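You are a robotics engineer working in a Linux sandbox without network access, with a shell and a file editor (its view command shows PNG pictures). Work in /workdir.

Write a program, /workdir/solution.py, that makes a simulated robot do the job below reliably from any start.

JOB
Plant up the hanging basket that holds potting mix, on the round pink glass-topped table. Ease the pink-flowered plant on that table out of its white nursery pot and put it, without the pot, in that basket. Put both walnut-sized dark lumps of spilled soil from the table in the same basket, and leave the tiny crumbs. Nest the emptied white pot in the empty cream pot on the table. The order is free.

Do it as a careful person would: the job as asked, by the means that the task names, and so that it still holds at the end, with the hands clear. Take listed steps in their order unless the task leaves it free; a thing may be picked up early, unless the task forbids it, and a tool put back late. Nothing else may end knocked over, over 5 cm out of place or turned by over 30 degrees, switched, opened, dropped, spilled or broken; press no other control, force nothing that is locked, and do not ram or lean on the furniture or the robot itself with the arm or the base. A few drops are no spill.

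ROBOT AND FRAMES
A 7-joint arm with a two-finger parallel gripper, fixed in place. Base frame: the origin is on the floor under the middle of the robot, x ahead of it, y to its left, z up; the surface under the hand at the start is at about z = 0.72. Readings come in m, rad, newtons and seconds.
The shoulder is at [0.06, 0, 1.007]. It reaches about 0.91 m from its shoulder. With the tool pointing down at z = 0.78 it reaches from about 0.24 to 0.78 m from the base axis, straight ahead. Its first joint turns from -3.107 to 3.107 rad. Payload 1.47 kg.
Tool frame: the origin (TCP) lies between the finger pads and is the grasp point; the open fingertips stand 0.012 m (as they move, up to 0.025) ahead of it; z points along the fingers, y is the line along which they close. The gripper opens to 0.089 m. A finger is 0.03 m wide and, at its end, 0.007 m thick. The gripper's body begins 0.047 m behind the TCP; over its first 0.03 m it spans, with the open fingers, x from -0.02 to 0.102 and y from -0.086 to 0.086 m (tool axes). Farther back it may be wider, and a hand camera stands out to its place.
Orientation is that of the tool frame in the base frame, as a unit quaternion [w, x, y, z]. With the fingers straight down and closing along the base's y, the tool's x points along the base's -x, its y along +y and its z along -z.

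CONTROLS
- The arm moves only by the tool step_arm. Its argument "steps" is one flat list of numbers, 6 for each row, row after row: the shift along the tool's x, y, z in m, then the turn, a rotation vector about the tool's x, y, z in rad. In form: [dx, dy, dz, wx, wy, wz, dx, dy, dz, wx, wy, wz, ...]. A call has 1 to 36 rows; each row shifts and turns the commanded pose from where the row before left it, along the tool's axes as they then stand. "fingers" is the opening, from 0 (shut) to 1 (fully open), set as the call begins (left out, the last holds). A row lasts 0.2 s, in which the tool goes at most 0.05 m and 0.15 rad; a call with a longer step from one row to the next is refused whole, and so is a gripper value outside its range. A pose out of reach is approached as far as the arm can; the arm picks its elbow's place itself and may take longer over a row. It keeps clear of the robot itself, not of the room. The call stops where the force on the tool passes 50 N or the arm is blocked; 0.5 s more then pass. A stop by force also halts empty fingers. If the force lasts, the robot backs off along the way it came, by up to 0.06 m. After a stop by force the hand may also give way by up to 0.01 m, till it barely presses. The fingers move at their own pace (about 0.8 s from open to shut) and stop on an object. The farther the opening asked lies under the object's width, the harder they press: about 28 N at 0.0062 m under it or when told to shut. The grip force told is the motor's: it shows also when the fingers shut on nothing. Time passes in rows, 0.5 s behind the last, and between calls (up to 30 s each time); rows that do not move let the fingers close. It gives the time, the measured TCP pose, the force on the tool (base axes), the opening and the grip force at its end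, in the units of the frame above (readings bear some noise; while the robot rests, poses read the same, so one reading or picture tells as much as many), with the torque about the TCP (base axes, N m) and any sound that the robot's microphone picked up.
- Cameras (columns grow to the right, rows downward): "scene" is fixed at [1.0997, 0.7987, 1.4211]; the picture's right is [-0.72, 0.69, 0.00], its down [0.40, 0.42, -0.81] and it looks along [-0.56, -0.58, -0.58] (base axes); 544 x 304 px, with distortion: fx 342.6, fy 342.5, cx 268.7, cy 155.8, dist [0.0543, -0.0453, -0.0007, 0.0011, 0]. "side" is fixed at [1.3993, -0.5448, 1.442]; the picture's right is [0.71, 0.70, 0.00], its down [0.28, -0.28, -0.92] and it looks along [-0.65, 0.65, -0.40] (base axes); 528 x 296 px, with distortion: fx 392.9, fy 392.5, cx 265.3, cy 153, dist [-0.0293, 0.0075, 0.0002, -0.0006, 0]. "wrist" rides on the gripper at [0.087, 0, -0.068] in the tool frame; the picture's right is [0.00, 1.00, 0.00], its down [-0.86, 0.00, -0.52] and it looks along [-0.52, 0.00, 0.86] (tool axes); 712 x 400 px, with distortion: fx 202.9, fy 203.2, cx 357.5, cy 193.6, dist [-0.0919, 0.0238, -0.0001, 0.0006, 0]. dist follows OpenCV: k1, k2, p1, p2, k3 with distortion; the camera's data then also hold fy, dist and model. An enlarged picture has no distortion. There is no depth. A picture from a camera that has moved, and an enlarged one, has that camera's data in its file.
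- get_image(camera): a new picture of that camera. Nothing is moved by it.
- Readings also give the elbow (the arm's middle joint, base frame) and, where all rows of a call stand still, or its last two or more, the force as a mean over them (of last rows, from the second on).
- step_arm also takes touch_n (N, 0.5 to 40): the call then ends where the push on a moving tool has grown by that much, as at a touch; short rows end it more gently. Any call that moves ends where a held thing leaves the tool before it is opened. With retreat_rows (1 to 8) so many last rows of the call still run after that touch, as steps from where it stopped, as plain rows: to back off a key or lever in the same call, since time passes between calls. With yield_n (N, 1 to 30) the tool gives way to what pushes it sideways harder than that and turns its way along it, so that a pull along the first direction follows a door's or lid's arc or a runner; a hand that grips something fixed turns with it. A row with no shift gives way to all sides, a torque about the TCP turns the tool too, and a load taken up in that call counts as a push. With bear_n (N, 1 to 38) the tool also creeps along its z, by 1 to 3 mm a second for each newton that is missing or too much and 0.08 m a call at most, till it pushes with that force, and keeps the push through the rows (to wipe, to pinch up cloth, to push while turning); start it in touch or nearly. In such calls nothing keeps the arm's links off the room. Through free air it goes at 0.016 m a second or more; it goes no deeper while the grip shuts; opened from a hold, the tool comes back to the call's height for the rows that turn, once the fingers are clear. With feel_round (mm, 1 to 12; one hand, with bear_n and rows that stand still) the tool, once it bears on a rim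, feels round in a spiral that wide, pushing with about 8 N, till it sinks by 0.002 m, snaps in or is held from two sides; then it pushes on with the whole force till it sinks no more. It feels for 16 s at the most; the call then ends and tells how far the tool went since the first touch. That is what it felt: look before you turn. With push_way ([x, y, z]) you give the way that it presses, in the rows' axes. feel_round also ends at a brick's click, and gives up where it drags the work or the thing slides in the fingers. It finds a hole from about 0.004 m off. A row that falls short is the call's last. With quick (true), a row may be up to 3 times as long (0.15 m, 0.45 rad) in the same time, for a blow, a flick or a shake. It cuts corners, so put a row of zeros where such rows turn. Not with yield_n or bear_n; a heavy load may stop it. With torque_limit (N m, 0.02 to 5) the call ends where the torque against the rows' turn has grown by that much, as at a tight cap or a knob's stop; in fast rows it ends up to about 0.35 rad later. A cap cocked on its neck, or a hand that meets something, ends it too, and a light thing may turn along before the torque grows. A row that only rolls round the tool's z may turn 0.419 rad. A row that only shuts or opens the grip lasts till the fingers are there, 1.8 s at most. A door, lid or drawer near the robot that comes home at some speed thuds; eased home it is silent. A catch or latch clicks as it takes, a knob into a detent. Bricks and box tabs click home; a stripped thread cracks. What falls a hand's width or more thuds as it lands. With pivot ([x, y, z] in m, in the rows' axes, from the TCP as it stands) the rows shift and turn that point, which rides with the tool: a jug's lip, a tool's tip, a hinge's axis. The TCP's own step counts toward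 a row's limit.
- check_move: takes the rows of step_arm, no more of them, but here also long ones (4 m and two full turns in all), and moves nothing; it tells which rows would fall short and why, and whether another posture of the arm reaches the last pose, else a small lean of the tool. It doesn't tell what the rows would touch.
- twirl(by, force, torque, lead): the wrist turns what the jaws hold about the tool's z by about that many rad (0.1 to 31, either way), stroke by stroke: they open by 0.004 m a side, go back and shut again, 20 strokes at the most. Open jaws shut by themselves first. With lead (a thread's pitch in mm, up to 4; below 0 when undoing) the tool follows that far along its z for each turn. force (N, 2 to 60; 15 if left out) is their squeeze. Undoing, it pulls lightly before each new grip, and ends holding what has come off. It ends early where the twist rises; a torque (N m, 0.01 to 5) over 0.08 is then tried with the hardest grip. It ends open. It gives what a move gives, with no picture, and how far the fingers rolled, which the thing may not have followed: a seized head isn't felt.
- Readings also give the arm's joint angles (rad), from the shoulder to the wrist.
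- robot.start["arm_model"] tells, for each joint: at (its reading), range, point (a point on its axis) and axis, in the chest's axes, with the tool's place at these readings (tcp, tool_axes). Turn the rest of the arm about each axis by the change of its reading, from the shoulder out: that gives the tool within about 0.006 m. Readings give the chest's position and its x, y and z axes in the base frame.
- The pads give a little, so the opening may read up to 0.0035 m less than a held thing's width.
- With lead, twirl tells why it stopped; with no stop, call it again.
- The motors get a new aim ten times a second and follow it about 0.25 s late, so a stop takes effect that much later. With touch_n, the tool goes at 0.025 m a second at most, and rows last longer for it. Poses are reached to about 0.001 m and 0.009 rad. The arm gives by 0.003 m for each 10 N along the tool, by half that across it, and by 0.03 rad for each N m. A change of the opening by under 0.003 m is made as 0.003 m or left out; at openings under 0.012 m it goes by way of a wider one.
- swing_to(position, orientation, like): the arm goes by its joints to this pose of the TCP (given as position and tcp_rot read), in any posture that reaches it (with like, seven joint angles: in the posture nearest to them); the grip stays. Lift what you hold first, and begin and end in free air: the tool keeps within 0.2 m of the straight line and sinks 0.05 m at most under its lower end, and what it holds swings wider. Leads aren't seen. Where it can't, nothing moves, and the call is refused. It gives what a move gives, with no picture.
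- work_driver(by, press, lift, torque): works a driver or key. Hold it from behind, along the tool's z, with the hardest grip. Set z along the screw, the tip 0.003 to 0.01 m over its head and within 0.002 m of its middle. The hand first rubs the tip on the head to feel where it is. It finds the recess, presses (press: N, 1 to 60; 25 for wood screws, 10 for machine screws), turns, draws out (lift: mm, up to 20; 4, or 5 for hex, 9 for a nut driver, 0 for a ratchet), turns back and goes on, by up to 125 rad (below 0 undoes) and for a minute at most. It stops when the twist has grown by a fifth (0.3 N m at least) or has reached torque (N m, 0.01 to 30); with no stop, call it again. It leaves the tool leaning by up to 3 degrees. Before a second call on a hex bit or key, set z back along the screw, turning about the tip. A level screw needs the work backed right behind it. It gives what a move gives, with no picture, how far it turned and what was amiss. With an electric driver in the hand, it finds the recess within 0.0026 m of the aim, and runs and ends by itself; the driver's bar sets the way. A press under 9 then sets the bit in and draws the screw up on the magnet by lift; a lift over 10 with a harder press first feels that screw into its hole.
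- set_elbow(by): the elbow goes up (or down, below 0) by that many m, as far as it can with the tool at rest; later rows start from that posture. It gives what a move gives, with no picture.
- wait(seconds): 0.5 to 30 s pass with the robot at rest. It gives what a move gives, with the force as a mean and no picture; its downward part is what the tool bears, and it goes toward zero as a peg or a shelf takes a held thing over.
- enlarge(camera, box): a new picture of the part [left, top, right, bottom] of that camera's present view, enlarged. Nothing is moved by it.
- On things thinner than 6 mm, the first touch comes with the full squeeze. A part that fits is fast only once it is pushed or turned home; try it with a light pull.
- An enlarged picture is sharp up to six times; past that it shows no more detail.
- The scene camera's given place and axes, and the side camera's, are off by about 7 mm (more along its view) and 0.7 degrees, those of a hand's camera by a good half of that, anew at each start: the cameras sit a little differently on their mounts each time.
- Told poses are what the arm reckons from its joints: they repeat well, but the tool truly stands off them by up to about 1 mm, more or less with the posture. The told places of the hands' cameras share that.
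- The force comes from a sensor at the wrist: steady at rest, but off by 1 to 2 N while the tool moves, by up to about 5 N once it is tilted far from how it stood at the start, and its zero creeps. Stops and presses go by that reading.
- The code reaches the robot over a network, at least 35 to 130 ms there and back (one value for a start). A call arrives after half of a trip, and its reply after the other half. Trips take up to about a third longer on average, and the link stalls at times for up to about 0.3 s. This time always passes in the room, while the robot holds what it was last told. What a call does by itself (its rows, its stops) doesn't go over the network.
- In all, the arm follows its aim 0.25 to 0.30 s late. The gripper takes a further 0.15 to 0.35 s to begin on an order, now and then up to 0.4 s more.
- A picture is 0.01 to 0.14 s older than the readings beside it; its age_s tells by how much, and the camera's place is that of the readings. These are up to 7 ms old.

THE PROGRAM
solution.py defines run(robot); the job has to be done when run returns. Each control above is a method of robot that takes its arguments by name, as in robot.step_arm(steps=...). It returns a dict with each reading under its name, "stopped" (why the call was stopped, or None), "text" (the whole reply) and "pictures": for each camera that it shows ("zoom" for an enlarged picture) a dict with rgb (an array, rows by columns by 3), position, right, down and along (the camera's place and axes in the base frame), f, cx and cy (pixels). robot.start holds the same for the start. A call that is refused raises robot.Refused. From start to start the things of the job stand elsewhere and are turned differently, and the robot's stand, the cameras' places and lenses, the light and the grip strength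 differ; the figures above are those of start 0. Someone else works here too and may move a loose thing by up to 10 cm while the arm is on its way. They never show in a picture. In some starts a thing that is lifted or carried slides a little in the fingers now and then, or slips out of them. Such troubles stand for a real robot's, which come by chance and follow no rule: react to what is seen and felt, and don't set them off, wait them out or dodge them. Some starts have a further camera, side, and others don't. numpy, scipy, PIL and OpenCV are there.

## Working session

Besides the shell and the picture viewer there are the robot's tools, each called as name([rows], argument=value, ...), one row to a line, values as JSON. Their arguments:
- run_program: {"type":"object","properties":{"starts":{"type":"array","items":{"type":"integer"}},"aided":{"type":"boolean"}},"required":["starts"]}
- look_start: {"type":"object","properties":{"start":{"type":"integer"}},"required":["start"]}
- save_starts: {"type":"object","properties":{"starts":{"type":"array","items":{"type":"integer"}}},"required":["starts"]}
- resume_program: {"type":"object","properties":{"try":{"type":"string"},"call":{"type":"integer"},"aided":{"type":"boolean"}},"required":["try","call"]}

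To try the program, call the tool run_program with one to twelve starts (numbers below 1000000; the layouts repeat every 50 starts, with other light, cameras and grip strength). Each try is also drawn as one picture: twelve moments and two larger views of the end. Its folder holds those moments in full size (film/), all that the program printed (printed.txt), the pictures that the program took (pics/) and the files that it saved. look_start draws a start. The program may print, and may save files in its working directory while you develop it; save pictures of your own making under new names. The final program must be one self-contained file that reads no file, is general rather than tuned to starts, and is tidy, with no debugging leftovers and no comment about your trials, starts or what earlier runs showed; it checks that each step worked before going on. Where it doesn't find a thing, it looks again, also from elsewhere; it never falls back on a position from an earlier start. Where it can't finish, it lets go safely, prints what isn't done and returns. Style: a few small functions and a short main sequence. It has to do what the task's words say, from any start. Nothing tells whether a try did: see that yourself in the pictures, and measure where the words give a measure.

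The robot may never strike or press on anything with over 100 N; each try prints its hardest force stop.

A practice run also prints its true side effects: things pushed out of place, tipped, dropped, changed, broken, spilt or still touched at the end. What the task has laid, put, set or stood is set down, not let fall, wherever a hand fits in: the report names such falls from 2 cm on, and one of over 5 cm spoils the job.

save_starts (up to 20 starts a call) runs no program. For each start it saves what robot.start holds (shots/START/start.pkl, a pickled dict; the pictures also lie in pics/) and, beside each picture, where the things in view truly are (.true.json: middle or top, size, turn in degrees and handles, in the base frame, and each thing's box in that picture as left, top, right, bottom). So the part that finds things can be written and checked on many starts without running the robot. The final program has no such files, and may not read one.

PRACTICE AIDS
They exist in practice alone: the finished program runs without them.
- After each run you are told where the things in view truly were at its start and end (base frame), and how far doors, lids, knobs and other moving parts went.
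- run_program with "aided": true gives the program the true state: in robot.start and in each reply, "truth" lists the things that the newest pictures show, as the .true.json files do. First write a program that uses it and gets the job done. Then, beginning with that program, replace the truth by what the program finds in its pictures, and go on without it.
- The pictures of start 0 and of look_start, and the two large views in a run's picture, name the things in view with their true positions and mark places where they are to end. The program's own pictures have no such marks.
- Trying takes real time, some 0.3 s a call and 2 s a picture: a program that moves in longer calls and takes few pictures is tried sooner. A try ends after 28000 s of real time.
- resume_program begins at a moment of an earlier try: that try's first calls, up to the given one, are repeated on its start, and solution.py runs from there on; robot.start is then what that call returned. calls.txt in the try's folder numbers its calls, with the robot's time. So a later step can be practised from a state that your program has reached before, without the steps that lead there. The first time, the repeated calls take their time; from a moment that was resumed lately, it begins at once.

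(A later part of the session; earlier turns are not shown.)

run_program(starts=[105,106,107,108,109,110,111,112,113,114])

```text
start 105: the program ran to its end; ended at 396 s after 217 calls; force stops 0; side effects: none; picture: runs/136_start105/film.png
truly, at the start (base frame, m): pink calibrachoa plant middle [0.378, 0.193, 0.776], turned -45.0 degrees; planted hanging basket middle [0.643, 0.415, 0.798], turned -35.0 degrees; soil clod middle [0.578, 0.005, 0.736], turned 116.0 degrees; soil clod middle [0.532, 0.086, 0.732], turned 43.0 degrees; pink calibrachoa nursery pot middle [0.378, 0.193, 0.781], turned -165.0 degrees; spare nursery pot middle [0.672, 0.092, 0.781], turned -45.0 degrees; pink calibrachoa shoots middle [0.383, 0.132, 0.896], turned to 0.1 degrees (shut 0.0, open -50.0); pink calibrachoa shoots middle [0.438, 0.189, 0.904], turned to 0.1 degrees (shut 0.0, open -50.0); pink calibrachoa shoots middle [0.307, 0.202, 0.874], turned to 0.2 degrees (shut 0.0, open -50.0); pink calibrachoa shoots middle [0.376, 0.256, 0.901], turned to 0.2 degrees (shut 0.0, open -50.0); plant label middle [0.382, 0.409, 0.89], turned 51.0 degrees; plant food jar lid middle [0.36, 0.428, 0.88], turned -39.0 degrees
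truly, at the end (base frame, m): pink calibrachoa plant middle [0.685, 0.494, 0.846], turned -68.0 degrees; planted hanging basket middle [0.643, 0.415, 0.798], turned -35.0 degrees; soil clod middle [0.565, 0.438, 0.79], turned 95.0 degrees; soil clod middle [0.577, 0.409, 0.808], turned -149.0 degrees; pink calibrachoa nursery pot middle [0.669, 0.089, 0.818], turned 168.0 degrees; spare nursery pot middle [0.67, 0.089, 0.781], turned -45.0 degrees; pink calibrachoa shoots middle [0.669, 0.46, 0.975], turned to -0.4 degrees (shut 0.0, open -50.0); pink calibrachoa shoots middle [0.631, 0.548, 0.941], turned to -4.3 degrees (shut 0.0, open -50.0); plant label middle [0.382, 0.409, 0.89], turned 51.0 degrees; plant food jar lid middle [0.36, 0.428, 0.88], turned -39.0 degrees; pink calibrachoa shoots middle [0.743, 0.491, 0.975], turned to 0.6 degrees (shut 0.0, open -50.0); pink calibrachoa shoots middle [0.713, 0.576, 0.956], turned to 0.9 degrees (shut 0.0, open -50.0); plant food jar middle [0.36, 0.428, 0.803], turned -39.0 degrees; basket hanger cord middle [0.462, 0.427, 0.723]; basket hanger hook middle [0.445, 0.509, 0.723], turned 15.0 degrees; soil crumb middle [0.346, 0.253, 0.725], turned -45.0 degrees
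truly, parts that move: pink calibrachoa shoots turns from 0 (shut) to -50 (open) degrees: 0.1 at the start, 0.1 to 0.1 on the way, 0.1 at the end; pink calibrachoa shoots turns from 0 (shut) to -50 (open) degrees: 0.1 at the start, 0.1 to 0.1 on the way, 0.1 at the end; pink calibrachoa shoots turns from 0 (shut) to -50 (open) degrees: 0.2 at the start, 0.2 to 0.2 on the way, 0.2 at the end; pink calibrachoa shoots turns from 0 (shut) to -50 (open) degrees: 0.2 at the start, 0.2 to 0.2 on the way, 0.2 at the end; pink calibrachoa shoots turns from 0 (shut) to -50 (open) degrees: -9.1 at the start, -9.1 to -9.1 on the way, -9.1 at the end; pink calibrachoa shoots turns from 0 (shut) to -50 (open) degrees: 0.2 at the start, 0.2 to 0.2 on the way, 0.2 at the end; pink calibrachoa shoots turns from 0 (shut) to -50 (open) degrees: 0.1 at the start, 0.1 to 0.1 on the way, 0.1 at the end; pink calibrachoa shoots turns from 0 (shut) to -50 (open) degrees: 0.2 at the start, 0.2 to 0.2 on the way, 0.2 at the end

start 106: the program ran to its end; ended at 429 s after 227 calls; force stops 0; side effects: none; picture: runs/136_start106/film.png
truly, at the start (base frame, m): pink calibrachoa plant middle [0.413, 0.229, 0.776], turned -45.0 degrees; planted hanging basket middle [0.679, 0.45, 0.798], turned -35.0 degrees; soil clod middle [0.515, 0.168, 0.736], turned 152.0 degrees; soil clod middle [0.604, 0.168, 0.732], turned 55.0 degrees; pink calibrachoa nursery pot middle [0.413, 0.229, 0.781], turned -165.0 degrees; spare nursery pot middle [0.707, 0.128, 0.781], turned -45.0 degrees; pink calibrachoa shoots middle [0.419, 0.167, 0.896], turned to 0.1 degrees (shut 0.0, open -50.0); pink calibrachoa shoots middle [0.473, 0.225, 0.904], turned to 0.1 degrees (shut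 0.0, open -50.0); pink calibrachoa shoots middle [0.343, 0.237, 0.874], turned to 0.2 degrees (shut 0.0, open -50.0); pink calibrachoa shoots middle [0.411, 0.292, 0.901], turned to 0.2 degrees (shut 0.0, open -50.0)
truly, at the end (base frame, m): pink calibrachoa plant middle [0.716, 0.522, 0.839], turned -64.0 degrees; planted hanging basket middle [0.679, 0.451, 0.798], turned -35.0 degrees; soil clod middle [0.61, 0.454, 0.806], turned -88.0 degrees; soil clod middle [0.602, 0.48, 0.784], turned -164.0 degrees; pink calibrachoa nursery pot middle [0.705, 0.125, 0.818], turned 169.0 degrees; spare nursery pot middle [0.705, 0.126, 0.781], turned -45.0 degrees; plant label middle [0.417, 0.444, 0.89], turned 51.0 degrees; plant food jar lid middle [0.395, 0.464, 0.88], turned -39.0 degrees; pink calibrachoa shoots middle [0.705, 0.492, 0.97], turned to -0.6 degrees (shut 0.0, open -50.0); pink calibrachoa shoots middle [0.661, 0.576, 0.935], turned to -5.7 degrees (shut 0.0, open -50.0); plant food jar middle [0.395, 0.464, 0.803], turned -39.0 degrees; pink calibrachoa shoots middle [0.777, 0.527, 0.966], turned to 0.5 degrees (shut 0.0, open -50.0); pink calibrachoa shoots middle [0.741, 0.609, 0.945], turned to 0.8 degrees (shut 0.0, open -50.0); basket hanger cord middle [0.498, 0.462, 0.723]; basket hanger hook middle [0.481, 0.545, 0.723], turned 15.0 degrees; soil crumb middle [0.336, 0.343, 0.725], turned -45.0 degrees
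truly, parts that move: pink calibrachoa shoots turns from 0 (shut) to -50 (open) degrees: 0.1 at the start, -9.9 to 0.1 on the way, -9.9 at the end; pink calibrachoa shoots turns from 0 (shut) to -50 (open) degrees: 0.1 at the start, 0.1 to 0.1 on the way, 0.1 at the end; pink calibrachoa shoots turns from 0 (shut) to -50 (open) degrees: 0.2 at the start, 0.2 to 0.2 on the way, 0.2 at the end; pink calibrachoa shoots turns from 0 (shut) to -50 (open) degrees: 0.2 at the start, 0.2 to 0.2 on the way, 0.2 at the end; pink calibrachoa shoots turns from 0 (shut) to -50 (open) degrees: 0.3 at the start, 0.3 to 0.3 on the way, 0.3 at the end; pink calibrachoa shoots turns from 0 (shut) to -50 (open) degrees: -9.8 at the start, -10.1 to -9.8 on the way, -10.1 at the end; pink calibrachoa shoots turns from 0 (shut) to -50 (open) degrees: 0 at the start, 0 to 0 on the way, 0 at the end; pink calibrachoa shoots turns from 0 (shut) to -50 (open) degrees: 0.2 at the start, 0.2 to 0.2 on the way, 0.2 at the end

start 107: the program ran to its end; ended at 402 s after 217 calls; force stops 0; side effects: none; picture: runs/136_start107/film.png
truly, at the start (base frame, m): pink calibrachoa plant middle [0.342, 0.228, 0.776], turned -45.0 degrees; planted hanging basket middle [0.608, 0.45, 0.798], turned -35.0 degrees; soil clod middle [0.506, 0.179, 0.736], turned 127.0 degrees; soil clod middle [0.451, 0.091, 0.732], turned -70.0 degrees; pink calibrachoa nursery pot middle [0.342, 0.229, 0.781], turned -165.0 degrees; spare nursery pot middle [0.636, 0.128, 0.781], turned -45.0 degrees; pink calibrachoa shoots middle [0.341, 0.292, 0.901], turned to 0.2 degrees (shut 0.0, open -50.0); plant label middle [0.346, 0.444, 0.89], turned 51.0 degrees; plant food jar lid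 middle [0.324, 0.464, 0.88], turned -39.0 degrees; pink calibrachoa shoots middle [0.403, 0.225, 0.904], turned to 0.1 degrees (shut 0.0, open -50.0); pink calibrachoa shoots middle [0.272, 0.237, 0.874], turned to 0.2 degrees (shut 0.0, open -50.0); pink calibrachoa shoots middle [0.348, 0.167, 0.896], turned to 0.1 degrees (shut 0.0, open -50.0); plant food jar middle [0.324, 0.464, 0.803], turned -39.0 degrees
truly, at the end (base frame, m): pink calibrachoa plant middle [0.653, 0.536, 0.844], turned -62.0 degrees; planted hanging basket middle [0.608, 0.45, 0.798], turned -35.0 degrees; soil clod middle [0.531, 0.457, 0.803], turned -171.0 degrees; soil clod middle [0.533, 0.482, 0.781], turned -63.0 degrees; pink calibrachoa nursery pot middle [0.635, 0.124, 0.819], turned 174.0 degrees; spare nursery pot middle [0.635, 0.124, 0.781], turned -45.0 degrees; pink calibrachoa shoots middle [0.649, 0.5, 0.973], turned to -0.5 degrees (shut 0.0, open -50.0); pink calibrachoa shoots middle [0.598, 0.584, 0.942], turned to -3.1 degrees (shut 0.0, open -50.0); plant label middle [0.346, 0.444, 0.89], turned 51.0 degrees; plant food jar lid middle [0.324, 0.464, 0.88], turned -39.0 degrees; pink calibrachoa shoots middle [0.719, 0.537, 0.968], turned to 0.6 degrees (shut 0.0, open -50.0); pink calibrachoa shoots middle [0.68, 0.62, 0.952], turned to 0.8 degrees (shut 0.0, open -50.0); plant food jar middle [0.324, 0.464, 0.803], turned -39.0 degrees; basket hanger cord middle [0.427, 0.462, 0.723]; basket hanger hook middle [0.41, 0.545, 0.723], turned 15.0 degrees; soil crumb middle [0.31, 0.288, 0.725], turned -45.0 degrees
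truly, parts that move: pink calibrachoa shoots turns from 0 (shut) to -50 (open) degrees: 0.2 at the start, 0.2 to 0.2 on the way, 0.2 at the end; pink calibrachoa shoots turns from 0 (shut) to -50 (open) degrees: 0.1 at the start, 0.1 to 0.1 on the way, 0.1 at the end; pink calibrachoa shoots turns from 0 (shut) to -50 (open) degrees: 0.2 at the start, 0.2 to 0.2 on the way, 0.2 at the end; pink calibrachoa shoots turns from 0 (shut) to -50 (open) degrees: 0.1 at the start, 0.1 to 0.1 on the way, 0.1 at the end; pink calibrachoa shoots turns from 0 (shut) to -50 (open) degrees: -8.1 at the start, -8.1 to -8.1 on the way, -8.1 at the end; pink calibrachoa shoots turns from 0 (shut) to -50 (open) degrees: 0.1 at the start, 0.1 to 0.1 on the way, 0.1 at the end; pink calibrachoa shoots turns from 0 (shut) to -50 (open) degrees: 0.2 at the start, 0.2 to 0.2 on the way, 0.2 at the end; pink calibrachoa shoots turns from 0 (shut) to -50 (open) degrees: 0.2 at the start, 0.2 to 0.2 on the way, 0.2 at the end

start 108: the program ran to its end; ended at 403 s after 218 calls; force stops 0; side effects: none; picture: runs/136_start108/film.png
truly, at the start (base frame, m): pink calibrachoa plant middle [0.378, 0.193, 0.776], turned -45.0 degrees; planted hanging basket middle [0.643, 0.415, 0.798], turned -35.0 degrees; soil clod middle [0.54, 0.146, 0.736], turned 83.0 degrees; soil clod middle [0.536, 0.014, 0.732], turned 144.0 degrees; pink calibrachoa nursery pot middle [0.378, 0.193, 0.781], turned -165.0 degrees; spare nursery pot middle [0.672, 0.092, 0.781], turned -45.0 degrees; pink calibrachoa shoots middle [0.383, 0.132, 0.896], turned to 0.1 degrees (shut 0.0, open -50.0); pink calibrachoa shoots middle [0.438, 0.189, 0.904], turned to 0.1 degrees (shut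 0.0, open -50.0)
truly, at the end (base frame, m): pink calibrachoa plant middle [0.685, 0.496, 0.846], turned -68.0 degrees; planted hanging basket middle [0.643, 0.415, 0.798], turned -35.0 degrees; soil clod middle [0.566, 0.42, 0.808], turned 174.0 degrees; soil clod middle [0.56, 0.449, 0.793], turned 146.0 degrees; pink calibrachoa nursery pot middle [0.67, 0.092, 0.817], turned 169.0 degrees; spare nursery pot middle [0.671, 0.092, 0.781], turned -45.0 degrees; pink calibrachoa shoots middle [0.66, 0.44, 0.966], turned to -0.1 degrees (shut 0.0, open -50.0); pink calibrachoa shoots middle [0.624, 0.532, 0.947], turned to -7.0 degrees (shut 0.0, open -50.0); plant label middle [0.382, 0.409, 0.89], turned 51.0 degrees; plant food jar lid middle [0.36, 0.428, 0.88], turned -39.0 degrees; pink calibrachoa shoots middle [0.733, 0.472, 0.977], turned to 0.6 degrees (shut 0.0, open -50.0); pink calibrachoa shoots middle [0.702, 0.558, 0.97], turned to 0.8 degrees (shut 0.0, open -50.0); plant food jar middle [0.36, 0.428, 0.803], turned -39.0 degrees; basket hanger cord middle [0.462, 0.427, 0.723]; basket hanger hook middle [0.445, 0.509, 0.723], turned 15.0 degrees; soil crumb middle [0.345, 0.251, 0.725], turned -46.0 degrees
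truly, parts that move: pink calibrachoa shoots turns from 0 (shut) to -50 (open) degrees: 0.1 at the start, 0.1 to 0.1 on the way, 0.1 at the end; pink calibrachoa shoots turns from 0 (shut) to -50 (open) degrees: 0.1 at the start, 0.1 to 0.1 on the way, 0.1 at the end; pink calibrachoa shoots turns from 0 (shut) to -50 (open) degrees: 0.2 at the start, 0.2 to 0.2 on the way, 0.2 at the end; pink calibrachoa shoots turns from 0 (shut) to -50 (open) degrees: 0.2 at the start, 0.2 to 0.2 on the way, 0.2 at the end; pink calibrachoa shoots turns from 0 (shut) to -50 (open) degrees: -7.6 at the start, -7.6 to -7.6 on the way, -7.6 at the end; pink calibrachoa shoots turns from 0 (shut) to -50 (open) degrees: 0.1 at the start, 0.1 to 0.1 on the way, 0.1 at the end; pink calibrachoa shoots turns from 0 (shut) to -50 (open) degrees: 0.2 at the start, 0.2 to 0.2 on the way, 0.2 at the end; pink calibrachoa shoots turns from 0 (shut) to -50 (open) degrees: 0.2 at the start, 0.2 to 0.2 on the way, 0.2 at the end

start 109: the program ran to its end; ended at 404 s after 218 calls; force stops 0; side effects: none; picture: runs/136_start109/film.png
truly, at the start (base frame, m): planted hanging basket middle [0.643, 0.485, 0.798], turned -35.0 degrees; soil clod middle [0.493, 0.079, 0.736], turned -112.0 degrees; soil clod middle [0.539, 0.178, 0.732], turned 146.0 degrees; pink calibrachoa nursery pot middle [0.378, 0.264, 0.781], turned -165.0 degrees; spare nursery pot middle [0.672, 0.163, 0.781], turned -45.0 degrees; pink calibrachoa shoots middle [0.383, 0.202, 0.896], turned to 0.1 degrees (shut 0.0, open -50.0); pink calibrachoa shoots middle [0.438, 0.26, 0.904], turned to 0.1 degrees (shut 0.0, open -50.0); pink calibrachoa shoots middle [0.307, 0.273, 0.874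], turned to 0.2 degrees (shut 0.0, open -50.0); pink calibrachoa shoots middle [0.376, 0.327, 0.901], turned to 0.2 degrees (shut 0.0, open -50.0)
truly, at the end (base frame, m): pink calibrachoa plant middle [0.678, 0.568, 0.843], turned -63.0 degrees; planted hanging basket middle [0.643, 0.485, 0.798], turned -35.0 degrees; soil clod middle [0.567, 0.516, 0.798], turned 160.0 degrees; soil clod middle [0.56, 0.458, 0.82], turned -149.0 degrees; pink calibrachoa nursery pot middle [0.67, 0.162, 0.818], turned 169.0 degrees; spare nursery pot middle [0.67, 0.162, 0.781], turned -45.0 degrees; plant label middle [0.382, 0.48, 0.89], turned 51.0 degrees; plant food jar lid middle [0.36, 0.499, 0.88], turned -39.0 degrees; pink calibrachoa shoots middle [0.683, 0.536, 0.973], turned to -0.4 degrees (shut 0.0, open -50.0); pink calibrachoa shoots middle [0.631, 0.62, 0.943], turned to -1.9 degrees (shut 0.0, open -50.0); plant food jar middle [0.36, 0.499, 0.803], turned -39.0 degrees; pink calibrachoa shoots middle [0.754, 0.571, 0.962], turned to 0.6 degrees (shut 0.0, open -50.0); pink calibrachoa shoots middle [0.715, 0.654, 0.947], turned to 0.9 degrees (shut 0.0, open -50.0); basket hanger cord middle [0.462, 0.498, 0.723]; basket hanger hook middle [0.445, 0.58, 0.723], turned 15.0 degrees; soil crumb middle [0.304, 0.411, 0.724], turned -45.0 degrees
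truly, parts that move: pink calibrachoa shoots turns from 0 (shut) to -50 (open) degrees: 0.1 at the start, 0.1 to 0.1 on the way, 0.1 at the end; pink calibrachoa shoots turns from 0 (shut) to -50 (open) degrees: 0.1 at the start, 0.1 to 0.1 on the way, 0.1 at the end; pink calibrachoa shoots turns from 0 (shut) to -50 (open) degrees: 0.2 at the start, 0.2 to 0.2 on the way, 0.2 at the end; pink calibrachoa shoots turns from 0 (shut) to -50 (open) degrees: 0.2 at the start, 0.2 to 0.2 on the way, 0.2 at the end; pink calibrachoa shoots turns from 0 (shut) to -50 (open) degrees: -9.2 at the start, -9.2 to -9.2 on the way, -9.2 at the end; pink calibrachoa shoots turns from 0 (shut) to -50 (open) degrees: 0.2 at the start, 0.2 to 0.2 on the way, 0.2 at the end; pink calibrachoa shoots turns from 0 (shut) to -50 (open) degrees: 0.1 at the start, 0.1 to 0.1 on the way, 0.1 at the end; pink calibrachoa shoots turns from 0 (shut) to -50 (open) degrees: 0.2 at the start, 0.2 to 0.2 on the way, 0.2 at the end

start 110: the program ran to its end; ended at 411 s after 217 calls; force stops 0; side effects: none; picture: runs/136_start110/film.png
truly, at the start (base frame, m): pink calibrachoa plant middle [0.378, 0.193, 0.776], turned -45.0 degrees; planted hanging basket middle [0.643, 0.415, 0.798], turned -35.0 degrees; soil clod middle [0.421, 0.067, 0.736], turned -130.0 degrees; soil clod middle [0.527, 0.166, 0.732], turned -76.0 degrees; pink calibrachoa nursery pot middle [0.378, 0.193, 0.781], turned -165.0 degrees; spare nursery pot middle [0.672, 0.092, 0.781], turned -45.0 degrees; plant label middle [0.382, 0.409, 0.89], turned 51.0 degrees; plant food jar lid middle [0.36, 0.428, 0.88], turned -39.0 degrees; pink calibrachoa shoots middle [0.376, 0.256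, 0.901], turned to 0.2 degrees (shut 0.0, open -50.0); pink calibrachoa shoots middle [0.307, 0.202, 0.874], turned to 0.2 degrees (shut 0.0, open -50.0); plant food jar middle [0.36, 0.428, 0.803], turned -39.0 degrees; pink calibrachoa shoots middle [0.438, 0.189, 0.904], turned to 0.1 degrees (shut 0.0, open -50.0); pink calibrachoa shoots middle [0.383, 0.132, 0.896], turned to 0.1 degrees (shut 0.0, open -50.0); basket hanger cord middle [0.462, 0.427, 0.723]; basket hanger hook middle [0.445, 0.509, 0.723], turned 15.0 degrees
truly, at the end (base frame, m): pink calibrachoa plant middle [0.685, 0.501, 0.847], turned -71.0 degrees; planted hanging basket middle [0.643, 0.415, 0.798], turned -35.0 degrees; soil clod middle [0.566, 0.418, 0.811], turned -21.0 degrees; soil clod middle [0.561, 0.442, 0.795], turned -52.0 degrees; pink calibrachoa nursery pot middle [0.67, 0.09, 0.818], turned 172.0 degrees; spare nursery pot middle [0.67, 0.09, 0.781], turned -41.0 degrees; pink calibrachoa shoots middle [0.664, 0.454, 0.971], turned to -0.4 degrees (shut 0.0, open -50.0); pink calibrachoa shoots middle [0.63, 0.546, 0.946], turned to -4.5 degrees (shut 0.0, open -50.0); plant label middle [0.382, 0.409, 0.89], turned 51.0 degrees; plant food jar lid middle [0.36, 0.428, 0.88], turned -39.0 degrees; pink calibrachoa shoots middle [0.739, 0.481, 0.975], turned to 0.6 degrees (shut 0.0, open -50.0); pink calibrachoa shoots middle [0.713, 0.569, 0.965], turned to 0.9 degrees (shut 0.0, open -50.0); plant food jar middle [0.36, 0.428, 0.803], turned -39.0 degrees; basket hanger cord middle [0.462, 0.427, 0.723]; basket hanger hook middle [0.445, 0.509, 0.723], turned 15.0 degrees; soil crumb middle [0.346, 0.255, 0.725], turned -45.0 degrees
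truly, parts that move: pink calibrachoa shoots turns from 0 (shut) to -50 (open) degrees: 0.2 at the start, 0.2 to 0.2 on the way, 0.2 at the end; pink calibrachoa shoots turns from 0 (shut) to -50 (open) degrees: 0.2 at the start, 0.2 to 0.2 on the way, 0.2 at the end; pink calibrachoa shoots turns from 0 (shut) to -50 (open) degrees: 0.1 at the start, 0.1 to 0.1 on the way, 0.1 at the end; pink calibrachoa shoots turns from 0 (shut) to -50 (open) degrees: 0.1 at the start, -9.2 to 0.1 on the way, -9.2 at the end; pink calibrachoa shoots turns from 0 (shut) to -50 (open) degrees: 0.3 at the start, 0.3 to 0.3 on the way, 0.3 at the end; pink calibrachoa shoots turns from 0 (shut) to -50 (open) degrees: -9.3 at the start, -9.3 to -9.3 on the way, -9.3 at the end; pink calibrachoa shoots turns from 0 (shut) to -50 (open) degrees: 0.2 at the start, 0.2 to 0.2 on the way, 0.2 at the end; pink calibrachoa shoots turns from 0 (shut) to -50 (open) degrees: 0.2 at the start, 0.2 to 0.2 on the way, 0.2 at the end

start 111: the program ran to its end; ended at 403 s after 224 calls; force stops 0; side effects: none; picture: runs/136_start111/film.png
truly, at the start (base frame, m): pink calibrachoa plant middle [0.342, 0.228, 0.776], turned -45.0 degrees; planted hanging basket middle [0.608, 0.45, 0.798], turned -35.0 degrees; soil clod middle [0.459, 0.085, 0.736], turned 162.0 degrees; soil clod middle [0.479, 0.194, 0.732], turned -178.0 degrees; pink calibrachoa nursery pot middle [0.342, 0.229, 0.781], turned -165.0 degrees; spare nursery pot middle [0.636, 0.128, 0.781], turned -45.0 degrees; pink calibrachoa shoots middle [0.348, 0.167, 0.896], turned to 0.1 degrees (shut 0.0, open -50.0); pink calibrachoa shoots middle [0.403, 0.225, 0.904], turned to 0.1 degrees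 (shut 0.0, open -50.0); pink calibrachoa shoots middle [0.272, 0.237, 0.874], turned to 0.2 degrees (shut 0.0, open -50.0); pink calibrachoa shoots middle [0.341, 0.292, 0.901], turned to 0.2 degrees (shut 0.0, open -50.0)
truly, at the end (base frame, m): pink calibrachoa plant middle [0.656, 0.549, 0.84], turned -46.0 degrees; planted hanging basket middle [0.608, 0.45, 0.798], turned -35.0 degrees; soil clod middle [0.526, 0.479, 0.801], turned 172.0 degrees; soil clod middle [0.536, 0.436, 0.813], turned -165.0 degrees; pink calibrachoa nursery pot middle [0.634, 0.126, 0.818], turned 172.0 degrees; spare nursery pot middle [0.634, 0.126, 0.781], turned -44.0 degrees; plant label middle [0.346, 0.444, 0.89], turned 51.0 degrees; pink calibrachoa shoots middle [0.616, 0.604, 0.943], turned to -8.0 degrees (shut 0.0, open -50.0); plant food jar lid middle [0.324, 0.464, 0.88], turned -39.0 degrees; pink calibrachoa shoots middle [0.685, 0.539, 0.971], turned to -0.6 degrees (shut 0.0, open -50.0); plant food jar middle [0.324, 0.464, 0.803], turned -39.0 degrees; pink calibrachoa shoots middle [0.68, 0.656, 0.927], turned to 0.9 degrees (shut 0.0, open -50.0); pink calibrachoa shoots middle [0.741, 0.589, 0.945], turned to 0.5 degrees (shut 0.0, open -50.0); basket hanger cord middle [0.427, 0.462, 0.723]; basket hanger hook middle [0.41, 0.545, 0.723], turned 15.0 degrees; soil crumb middle [0.311, 0.29, 0.725], turned -45.0 degrees
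truly, parts that move: pink calibrachoa shoots turns from 0 (shut) to -50 (open) degrees: 0.1 at the start, 0.1 to 0.1 on the way, 0.1 at the end; pink calibrachoa shoots turns from 0 (shut) to -50 (open) degrees: 0.1 at the start, 0.1 to 0.1 on the way, 0.1 at the end; pink calibrachoa shoots turns from 0 (shut) to -50 (open) degrees: 0.2 at the start, 0.2 to 0.2 on the way, 0.2 at the end; pink calibrachoa shoots turns from 0 (shut) to -50 (open) degrees: 0.2 at the start, 0.2 to 0.2 on the way, 0.2 at the end; pink calibrachoa shoots turns from 0 (shut) to -50 (open) degrees: -0.1 at the start, -0.1 to -0.1 on the way, -0.1 at the end; pink calibrachoa shoots turns from 0 (shut) to -50 (open) degrees: 0.1 at the start, -6.6 to 0.1 on the way, -6.6 at the end; pink calibrachoa shoots turns from 0 (shut) to -50 (open) degrees: 0.2 at the start, 0.2 to 0.2 on the way, 0.2 at the end; pink calibrachoa shoots turns from 0 (shut) to -50 (open) degrees: 0.2 at the start, 0.2 to 0.2 on the way, 0.2 at the end

start 112: the program ran to its end; ended at 422 s after 223 calls; force stops 0; side effects: none; picture: runs/136_start112/film.png
truly, at the start (base frame, m): planted hanging basket middle [0.679, 0.45, 0.798], turned -35.0 degrees; soil clod middle [0.503, 0.106, 0.736], turned -152.0 degrees; soil clod middle [0.575, 0.06, 0.732], turned 143.0 degrees; pink calibrachoa nursery pot middle [0.413, 0.229, 0.781], turned -165.0 degrees; spare nursery pot middle [0.707, 0.128, 0.781], turned -45.0 degrees; pink calibrachoa shoots middle [0.411, 0.292, 0.901], turned to 0.2 degrees (shut 0.0, open -50.0); pink calibrachoa shoots middle [0.473, 0.225, 0.904], turned to 0.1 degrees (shut 0.0, open -50.0); plant label middle [0.417, 0.444, 0.89], turned 51.0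 degrees; pink calibrachoa shoots middle [0.343, 0.237, 0.874], turned to 0.2 degrees (shut 0.0, open -50.0); pink calibrachoa shoots middle [0.419, 0.167, 0.896], turned to 0.1 degrees (shut 0.0, open -50.0); plant food jar lid middle [0.395, 0.464, 0.88], turned -39.0 degrees; plant food jar middle [0.395, 0.464, 0.803], turned -39.0 degrees
truly, at the end (base frame, m): pink calibrachoa plant middle [0.712, 0.526, 0.85], turned -72.0 degrees; planted hanging basket middle [0.679, 0.45, 0.798], turned -35.0 degrees; soil clod middle [0.604, 0.451, 0.808], turned 9.0 degrees; soil clod middle [0.601, 0.489, 0.792], turned 163.0 degrees; pink calibrachoa nursery pot middle [0.703, 0.127, 0.818], turned 173.0 degrees; spare nursery pot middle [0.703, 0.127, 0.781], turned -40.0 degrees; plant label middle [0.417, 0.444, 0.89], turned 51.0 degrees; pink calibrachoa shoots middle [0.678, 0.457, 0.96], turned to -0.2 degrees (shut 0.0, open -50.0); plant food jar lid middle [0.395, 0.464, 0.88], turned -39.0 degrees; pink calibrachoa shoots middle [0.648, 0.553, 0.951], turned to -5.6 degrees (shut 0.0, open -50.0); pink calibrachoa shoots middle [0.752, 0.481, 0.977], turned to 0.6 degrees (shut 0.0, open -50.0); pink calibrachoa shoots middle [0.728, 0.57, 0.982], turned to 0.8 degrees (shut 0.0, open -50.0); plant food jar middle [0.395, 0.464, 0.803], turned -39.0 degrees; basket hanger cord middle [0.498, 0.462, 0.723]; basket hanger hook middle [0.481, 0.545, 0.723], turned 15.0 degrees; soil crumb middle [0.382, 0.29, 0.725], turned -45.0 degrees
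truly, parts that move: pink calibrachoa shoots turns from 0 (shut) to -50 (open) degrees: 0.2 at the start, 0.2 to 0.2 on the way, 0.2 at the end; pink calibrachoa shoots turns from 0 (shut) to -50 (open) degrees: 0.1 at the start, 0.1 to 0.1 on the way, 0.1 at the end; pink calibrachoa shoots turns from 0 (shut) to -50 (open) degrees: 0.2 at the start, 0.2 to 0.2 on the way, 0.2 at the end; pink calibrachoa shoots turns from 0 (shut) to -50 (open) degrees: 0.1 at the start, 0.1 to 0.1 on the way, 0.1 at the end; pink calibrachoa shoots turns from 0 (shut) to -50 (open) degrees: -9.4 at the start, -9.4 to -9.4 on the way, -9.4 at the end; pink calibrachoa shoots turns from 0 (shut) to -50 (open) degrees: 0.2 at the start, 0.2 to 0.2 on the way, 0.2 at the end; pink calibrachoa shoots turns from 0 (shut) to -50 (open) degrees: 0.1 at the start, 0.1 to 0.1 on the way, 0.1 at the end; pink calibrachoa shoots turns from 0 (shut) to -50 (open) degrees: 0.2 at the start, 0.2 to 0.2 on the way, 0.2 at the end

start 113: the program ran to its end; ended at 422 s after 227 calls; force stops 0; side effects: none; picture: runs/136_start113/film.png
truly, at the start (base frame, m): planted hanging basket middle [0.644, 0.414, 0.798], turned -35.0 degrees; soil clod middle [0.4, 0.051, 0.736], turned -26.0 degrees; soil clod middle [0.546, 0.043, 0.732], turned -53.0 degrees; pink calibrachoa nursery pot middle [0.378, 0.193, 0.781], turned -165.0 degrees; spare nursery pot middle [0.672, 0.092, 0.781], turned -45.0 degrees; pink calibrachoa shoots middle [0.384, 0.132, 0.896], turned to 0.1 degrees (shut 0.0, open -50.0); pink calibrachoa shoots middle [0.438, 0.189, 0.904], turned to 0.1 degrees (shut 0.0, open -50.0); pink calibrachoa shoots middle [0.376, 0.256, 0.901],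 turned to 0.2 degrees (shut 0.0, open -50.0); pink calibrachoa shoots middle [0.307, 0.202, 0.874], turned to 0.2 degrees (shut 0.0, open -50.0); plant label middle [0.382, 0.409, 0.89], turned 51.0 degrees; plant food jar lid middle [0.36, 0.428, 0.88], turned -39.0 degrees; soil crumb middle [0.305, 0.203, 0.725], turned -45.0 degrees
truly, at the end (base frame, m): pink calibrachoa plant middle [0.684, 0.491, 0.839], turned -64.0 degrees; planted hanging basket middle [0.643, 0.414, 0.798], turned -35.0 degrees; soil clod middle [0.568, 0.401, 0.815], turned -1.0 degrees; soil clod middle [0.561, 0.444, 0.802], turned -45.0 degrees; pink calibrachoa nursery pot middle [0.671, 0.09, 0.818], turned 170.0 degrees; spare nursery pot middle [0.671, 0.09, 0.781], turned -45.0 degrees; pink calibrachoa shoots middle [0.671, 0.457, 0.968], turned to -0.2 degrees (shut 0.0, open -50.0); pink calibrachoa shoots middle [0.628, 0.541, 0.936], turned to -6.6 degrees (shut 0.0, open -50.0); plant label middle [0.382, 0.409, 0.89], turned 51.0 degrees; plant food jar lid middle [0.36, 0.428, 0.88], turned -39.0 degrees; pink calibrachoa shoots middle [0.742, 0.493, 0.967], turned to 0.5 degrees (shut 0.0, open -50.0); pink calibrachoa shoots middle [0.706, 0.575, 0.948], turned to 0.9 degrees (shut 0.0, open -50.0); plant food jar middle [0.36, 0.428, 0.803], turned -39.0 degrees; basket hanger cord middle [0.463, 0.427, 0.723]; basket hanger hook middle [0.445, 0.509, 0.723], turned 15.0 degrees; soil crumb middle [0.345, 0.254, 0.725], turned -46.0 degrees
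truly, parts that move: pink calibrachoa shoots turns from 0 (shut) to -50 (open) degrees: 0.1 at the start, 0.1 to 0.1 on the way, 0.1 at the end; pink calibrachoa shoots turns from 0 (shut) to -50 (open) degrees: 0.1 at the start, 0.1 to 0.1 on the way, 0.1 at the end; pink calibrachoa shoots turns from 0 (shut) to -50 (open) degrees: 0.2 at the start, 0.2 to 0.2 on the way, 0.2 at the end; pink calibrachoa shoots turns from 0 (shut) to -50 (open) degrees: 0.2 at the start, 0.2 to 0.2 on the way, 0.2 at the end; pink calibrachoa shoots turns from 0 (shut) to -50 (open) degrees: -8.4 at the start, -8.4 to -8.4 on the way, -8.4 at the end; pink calibrachoa shoots turns from 0 (shut) to -50 (open) degrees: 0.2 at the start, 0.2 to 0.2 on the way, 0.2 at the end; pink calibrachoa shoots turns from 0 (shut) to -50 (open) degrees: 0.1 at the start, 0.1 to 0.1 on the way, 0.1 at the end; pink calibrachoa shoots turns from 0 (shut) to -50 (open) degrees: 0.2 at the start, 0.2 to 0.2 on the way, 0.2 at the end

start 114: the program ran to its end; ended at 410 s after 217 calls; force stops 0; side effects: none; picture: runs/136_start114/film.png
truly, at the start (base frame, m): pink calibrachoa plant middle [0.378, 0.264, 0.776], turned -45.0 degrees; planted hanging basket middle [0.643, 0.485, 0.798], turned -35.0 degrees; soil clod middle [0.523, 0.216, 0.736], turned 147.0 degrees; soil clod middle [0.58, 0.115, 0.732], turned 89.0 degrees; pink calibrachoa nursery pot middle [0.378, 0.264, 0.781], turned -165.0 degrees; spare nursery pot middle [0.672, 0.163, 0.781], turned -45.0 degrees; pink calibrachoa shoots middle [0.383, 0.202, 0.896], turned to 0.1 degrees (shut 0.0, open -50.0); pink calibrachoa shoots middle [0.438, 0.26, 0.904], turned to 0.1 degrees (shut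 0.0, open -50.0); pink calibrachoa shoots middle [0.307, 0.273, 0.874], turned to 0.2 degrees (shut 0.0, open -50.0); pink calibrachoa shoots middle [0.376, 0.327, 0.901], turned to 0.2 degrees (shut 0.0, open -50.0)
truly, at the end (base frame, m): pink calibrachoa plant middle [0.683, 0.571, 0.844], turned -63.0 degrees; planted hanging basket middle [0.643, 0.485, 0.798], turned -35.0 degrees; soil clod middle [0.571, 0.477, 0.812], turned 178.0 degrees; soil clod middle [0.564, 0.501, 0.796], turned 7.0 degrees; pink calibrachoa nursery pot middle [0.67, 0.161, 0.818], turned 172.0 degrees; spare nursery pot middle [0.67, 0.161, 0.781], turned -41.0 degrees; plant label middle [0.382, 0.48, 0.89], turned 51.0 degrees; plant food jar lid middle [0.36, 0.499, 0.88], turned -39.0 degrees; pink calibrachoa shoots middle [0.673, 0.531, 0.972], turned to -0.4 degrees (shut 0.0, open -50.0); pink calibrachoa shoots middle [0.625, 0.616, 0.941], turned to -3.1 degrees (shut 0.0, open -50.0); plant food jar middle [0.36, 0.499, 0.803], turned -39.0 degrees; pink calibrachoa shoots middle [0.744, 0.568, 0.972], turned to 0.6 degrees (shut 0.0, open -50.0); pink calibrachoa shoots middle [0.706, 0.651, 0.957], turned to 0.8 degrees (shut 0.0, open -50.0); basket hanger cord middle [0.462, 0.498, 0.723]; basket hanger hook middle [0.445, 0.58, 0.723], turned 15.0 degrees; soil crumb middle [0.304, 0.411, 0.724], turned -45.0 degrees
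truly, parts that move: pink calibrachoa shoots turns from 0 (shut) to -50 (open) degrees: 0.1 at the start, -8.8 to 0.1 on the way, -8.8 at the end; pink calibrachoa shoots turns from 0 (shut) to -50 (open) degrees: 0.1 at the start, 0.1 to 0.1 on the way, 0.1 at the end; pink calibrachoa shoots turns from 0 (shut) to -50 (open) degrees: 0.2 at the start, 0.2 to 0.2 on the way, 0.2 at the end; pink calibrachoa shoots turns from 0 (shut) to -50 (open) degrees: 0.2 at the start, 0.2 to 0.2 on the way, 0.2 at the end; pink calibrachoa shoots turns from 0 (shut) to -50 (open) degrees: 0.3 at the start, 0.3 to 0.3 on the way, 0.3 at the end; pink calibrachoa shoots turns from 0 (shut) to -50 (open) degrees: -9.2 at the start, -9.2 to -9.2 on the way, -9.2 at the end; pink calibrachoa shoots turns from 0 (shut) to -50 (open) degrees: 0.2 at the start, 0.2 to 0.2 on the way, 0.2 at the end; pink calibrachoa shoots turns from 0 (shut) to -50 (open) degrees: 0.2 at the start, 0.2 to 0.2 on the way, 0.2 at the end
```

```bash
cd /workdir && ls runs | grep '^136' && for d in runs/136_start*; do echo "=== $d"; cat $d/printed.txt; done; wc solution.py
```

```text
136_start105
136_start106
136_start107
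136_start108
136_start109
136_start110
136_start111
136_start112
136_start113
136_start114
=== runs/136_start105
=== runs/136_start106
=== runs/136_start107
=== runs/136_start108
=== runs/136_start109
=== runs/136_start110
=== runs/136_start111
=== runs/136_start112
=== runs/136_start113
=== runs/136_start114
 1253  7141 57616 solution.py
```

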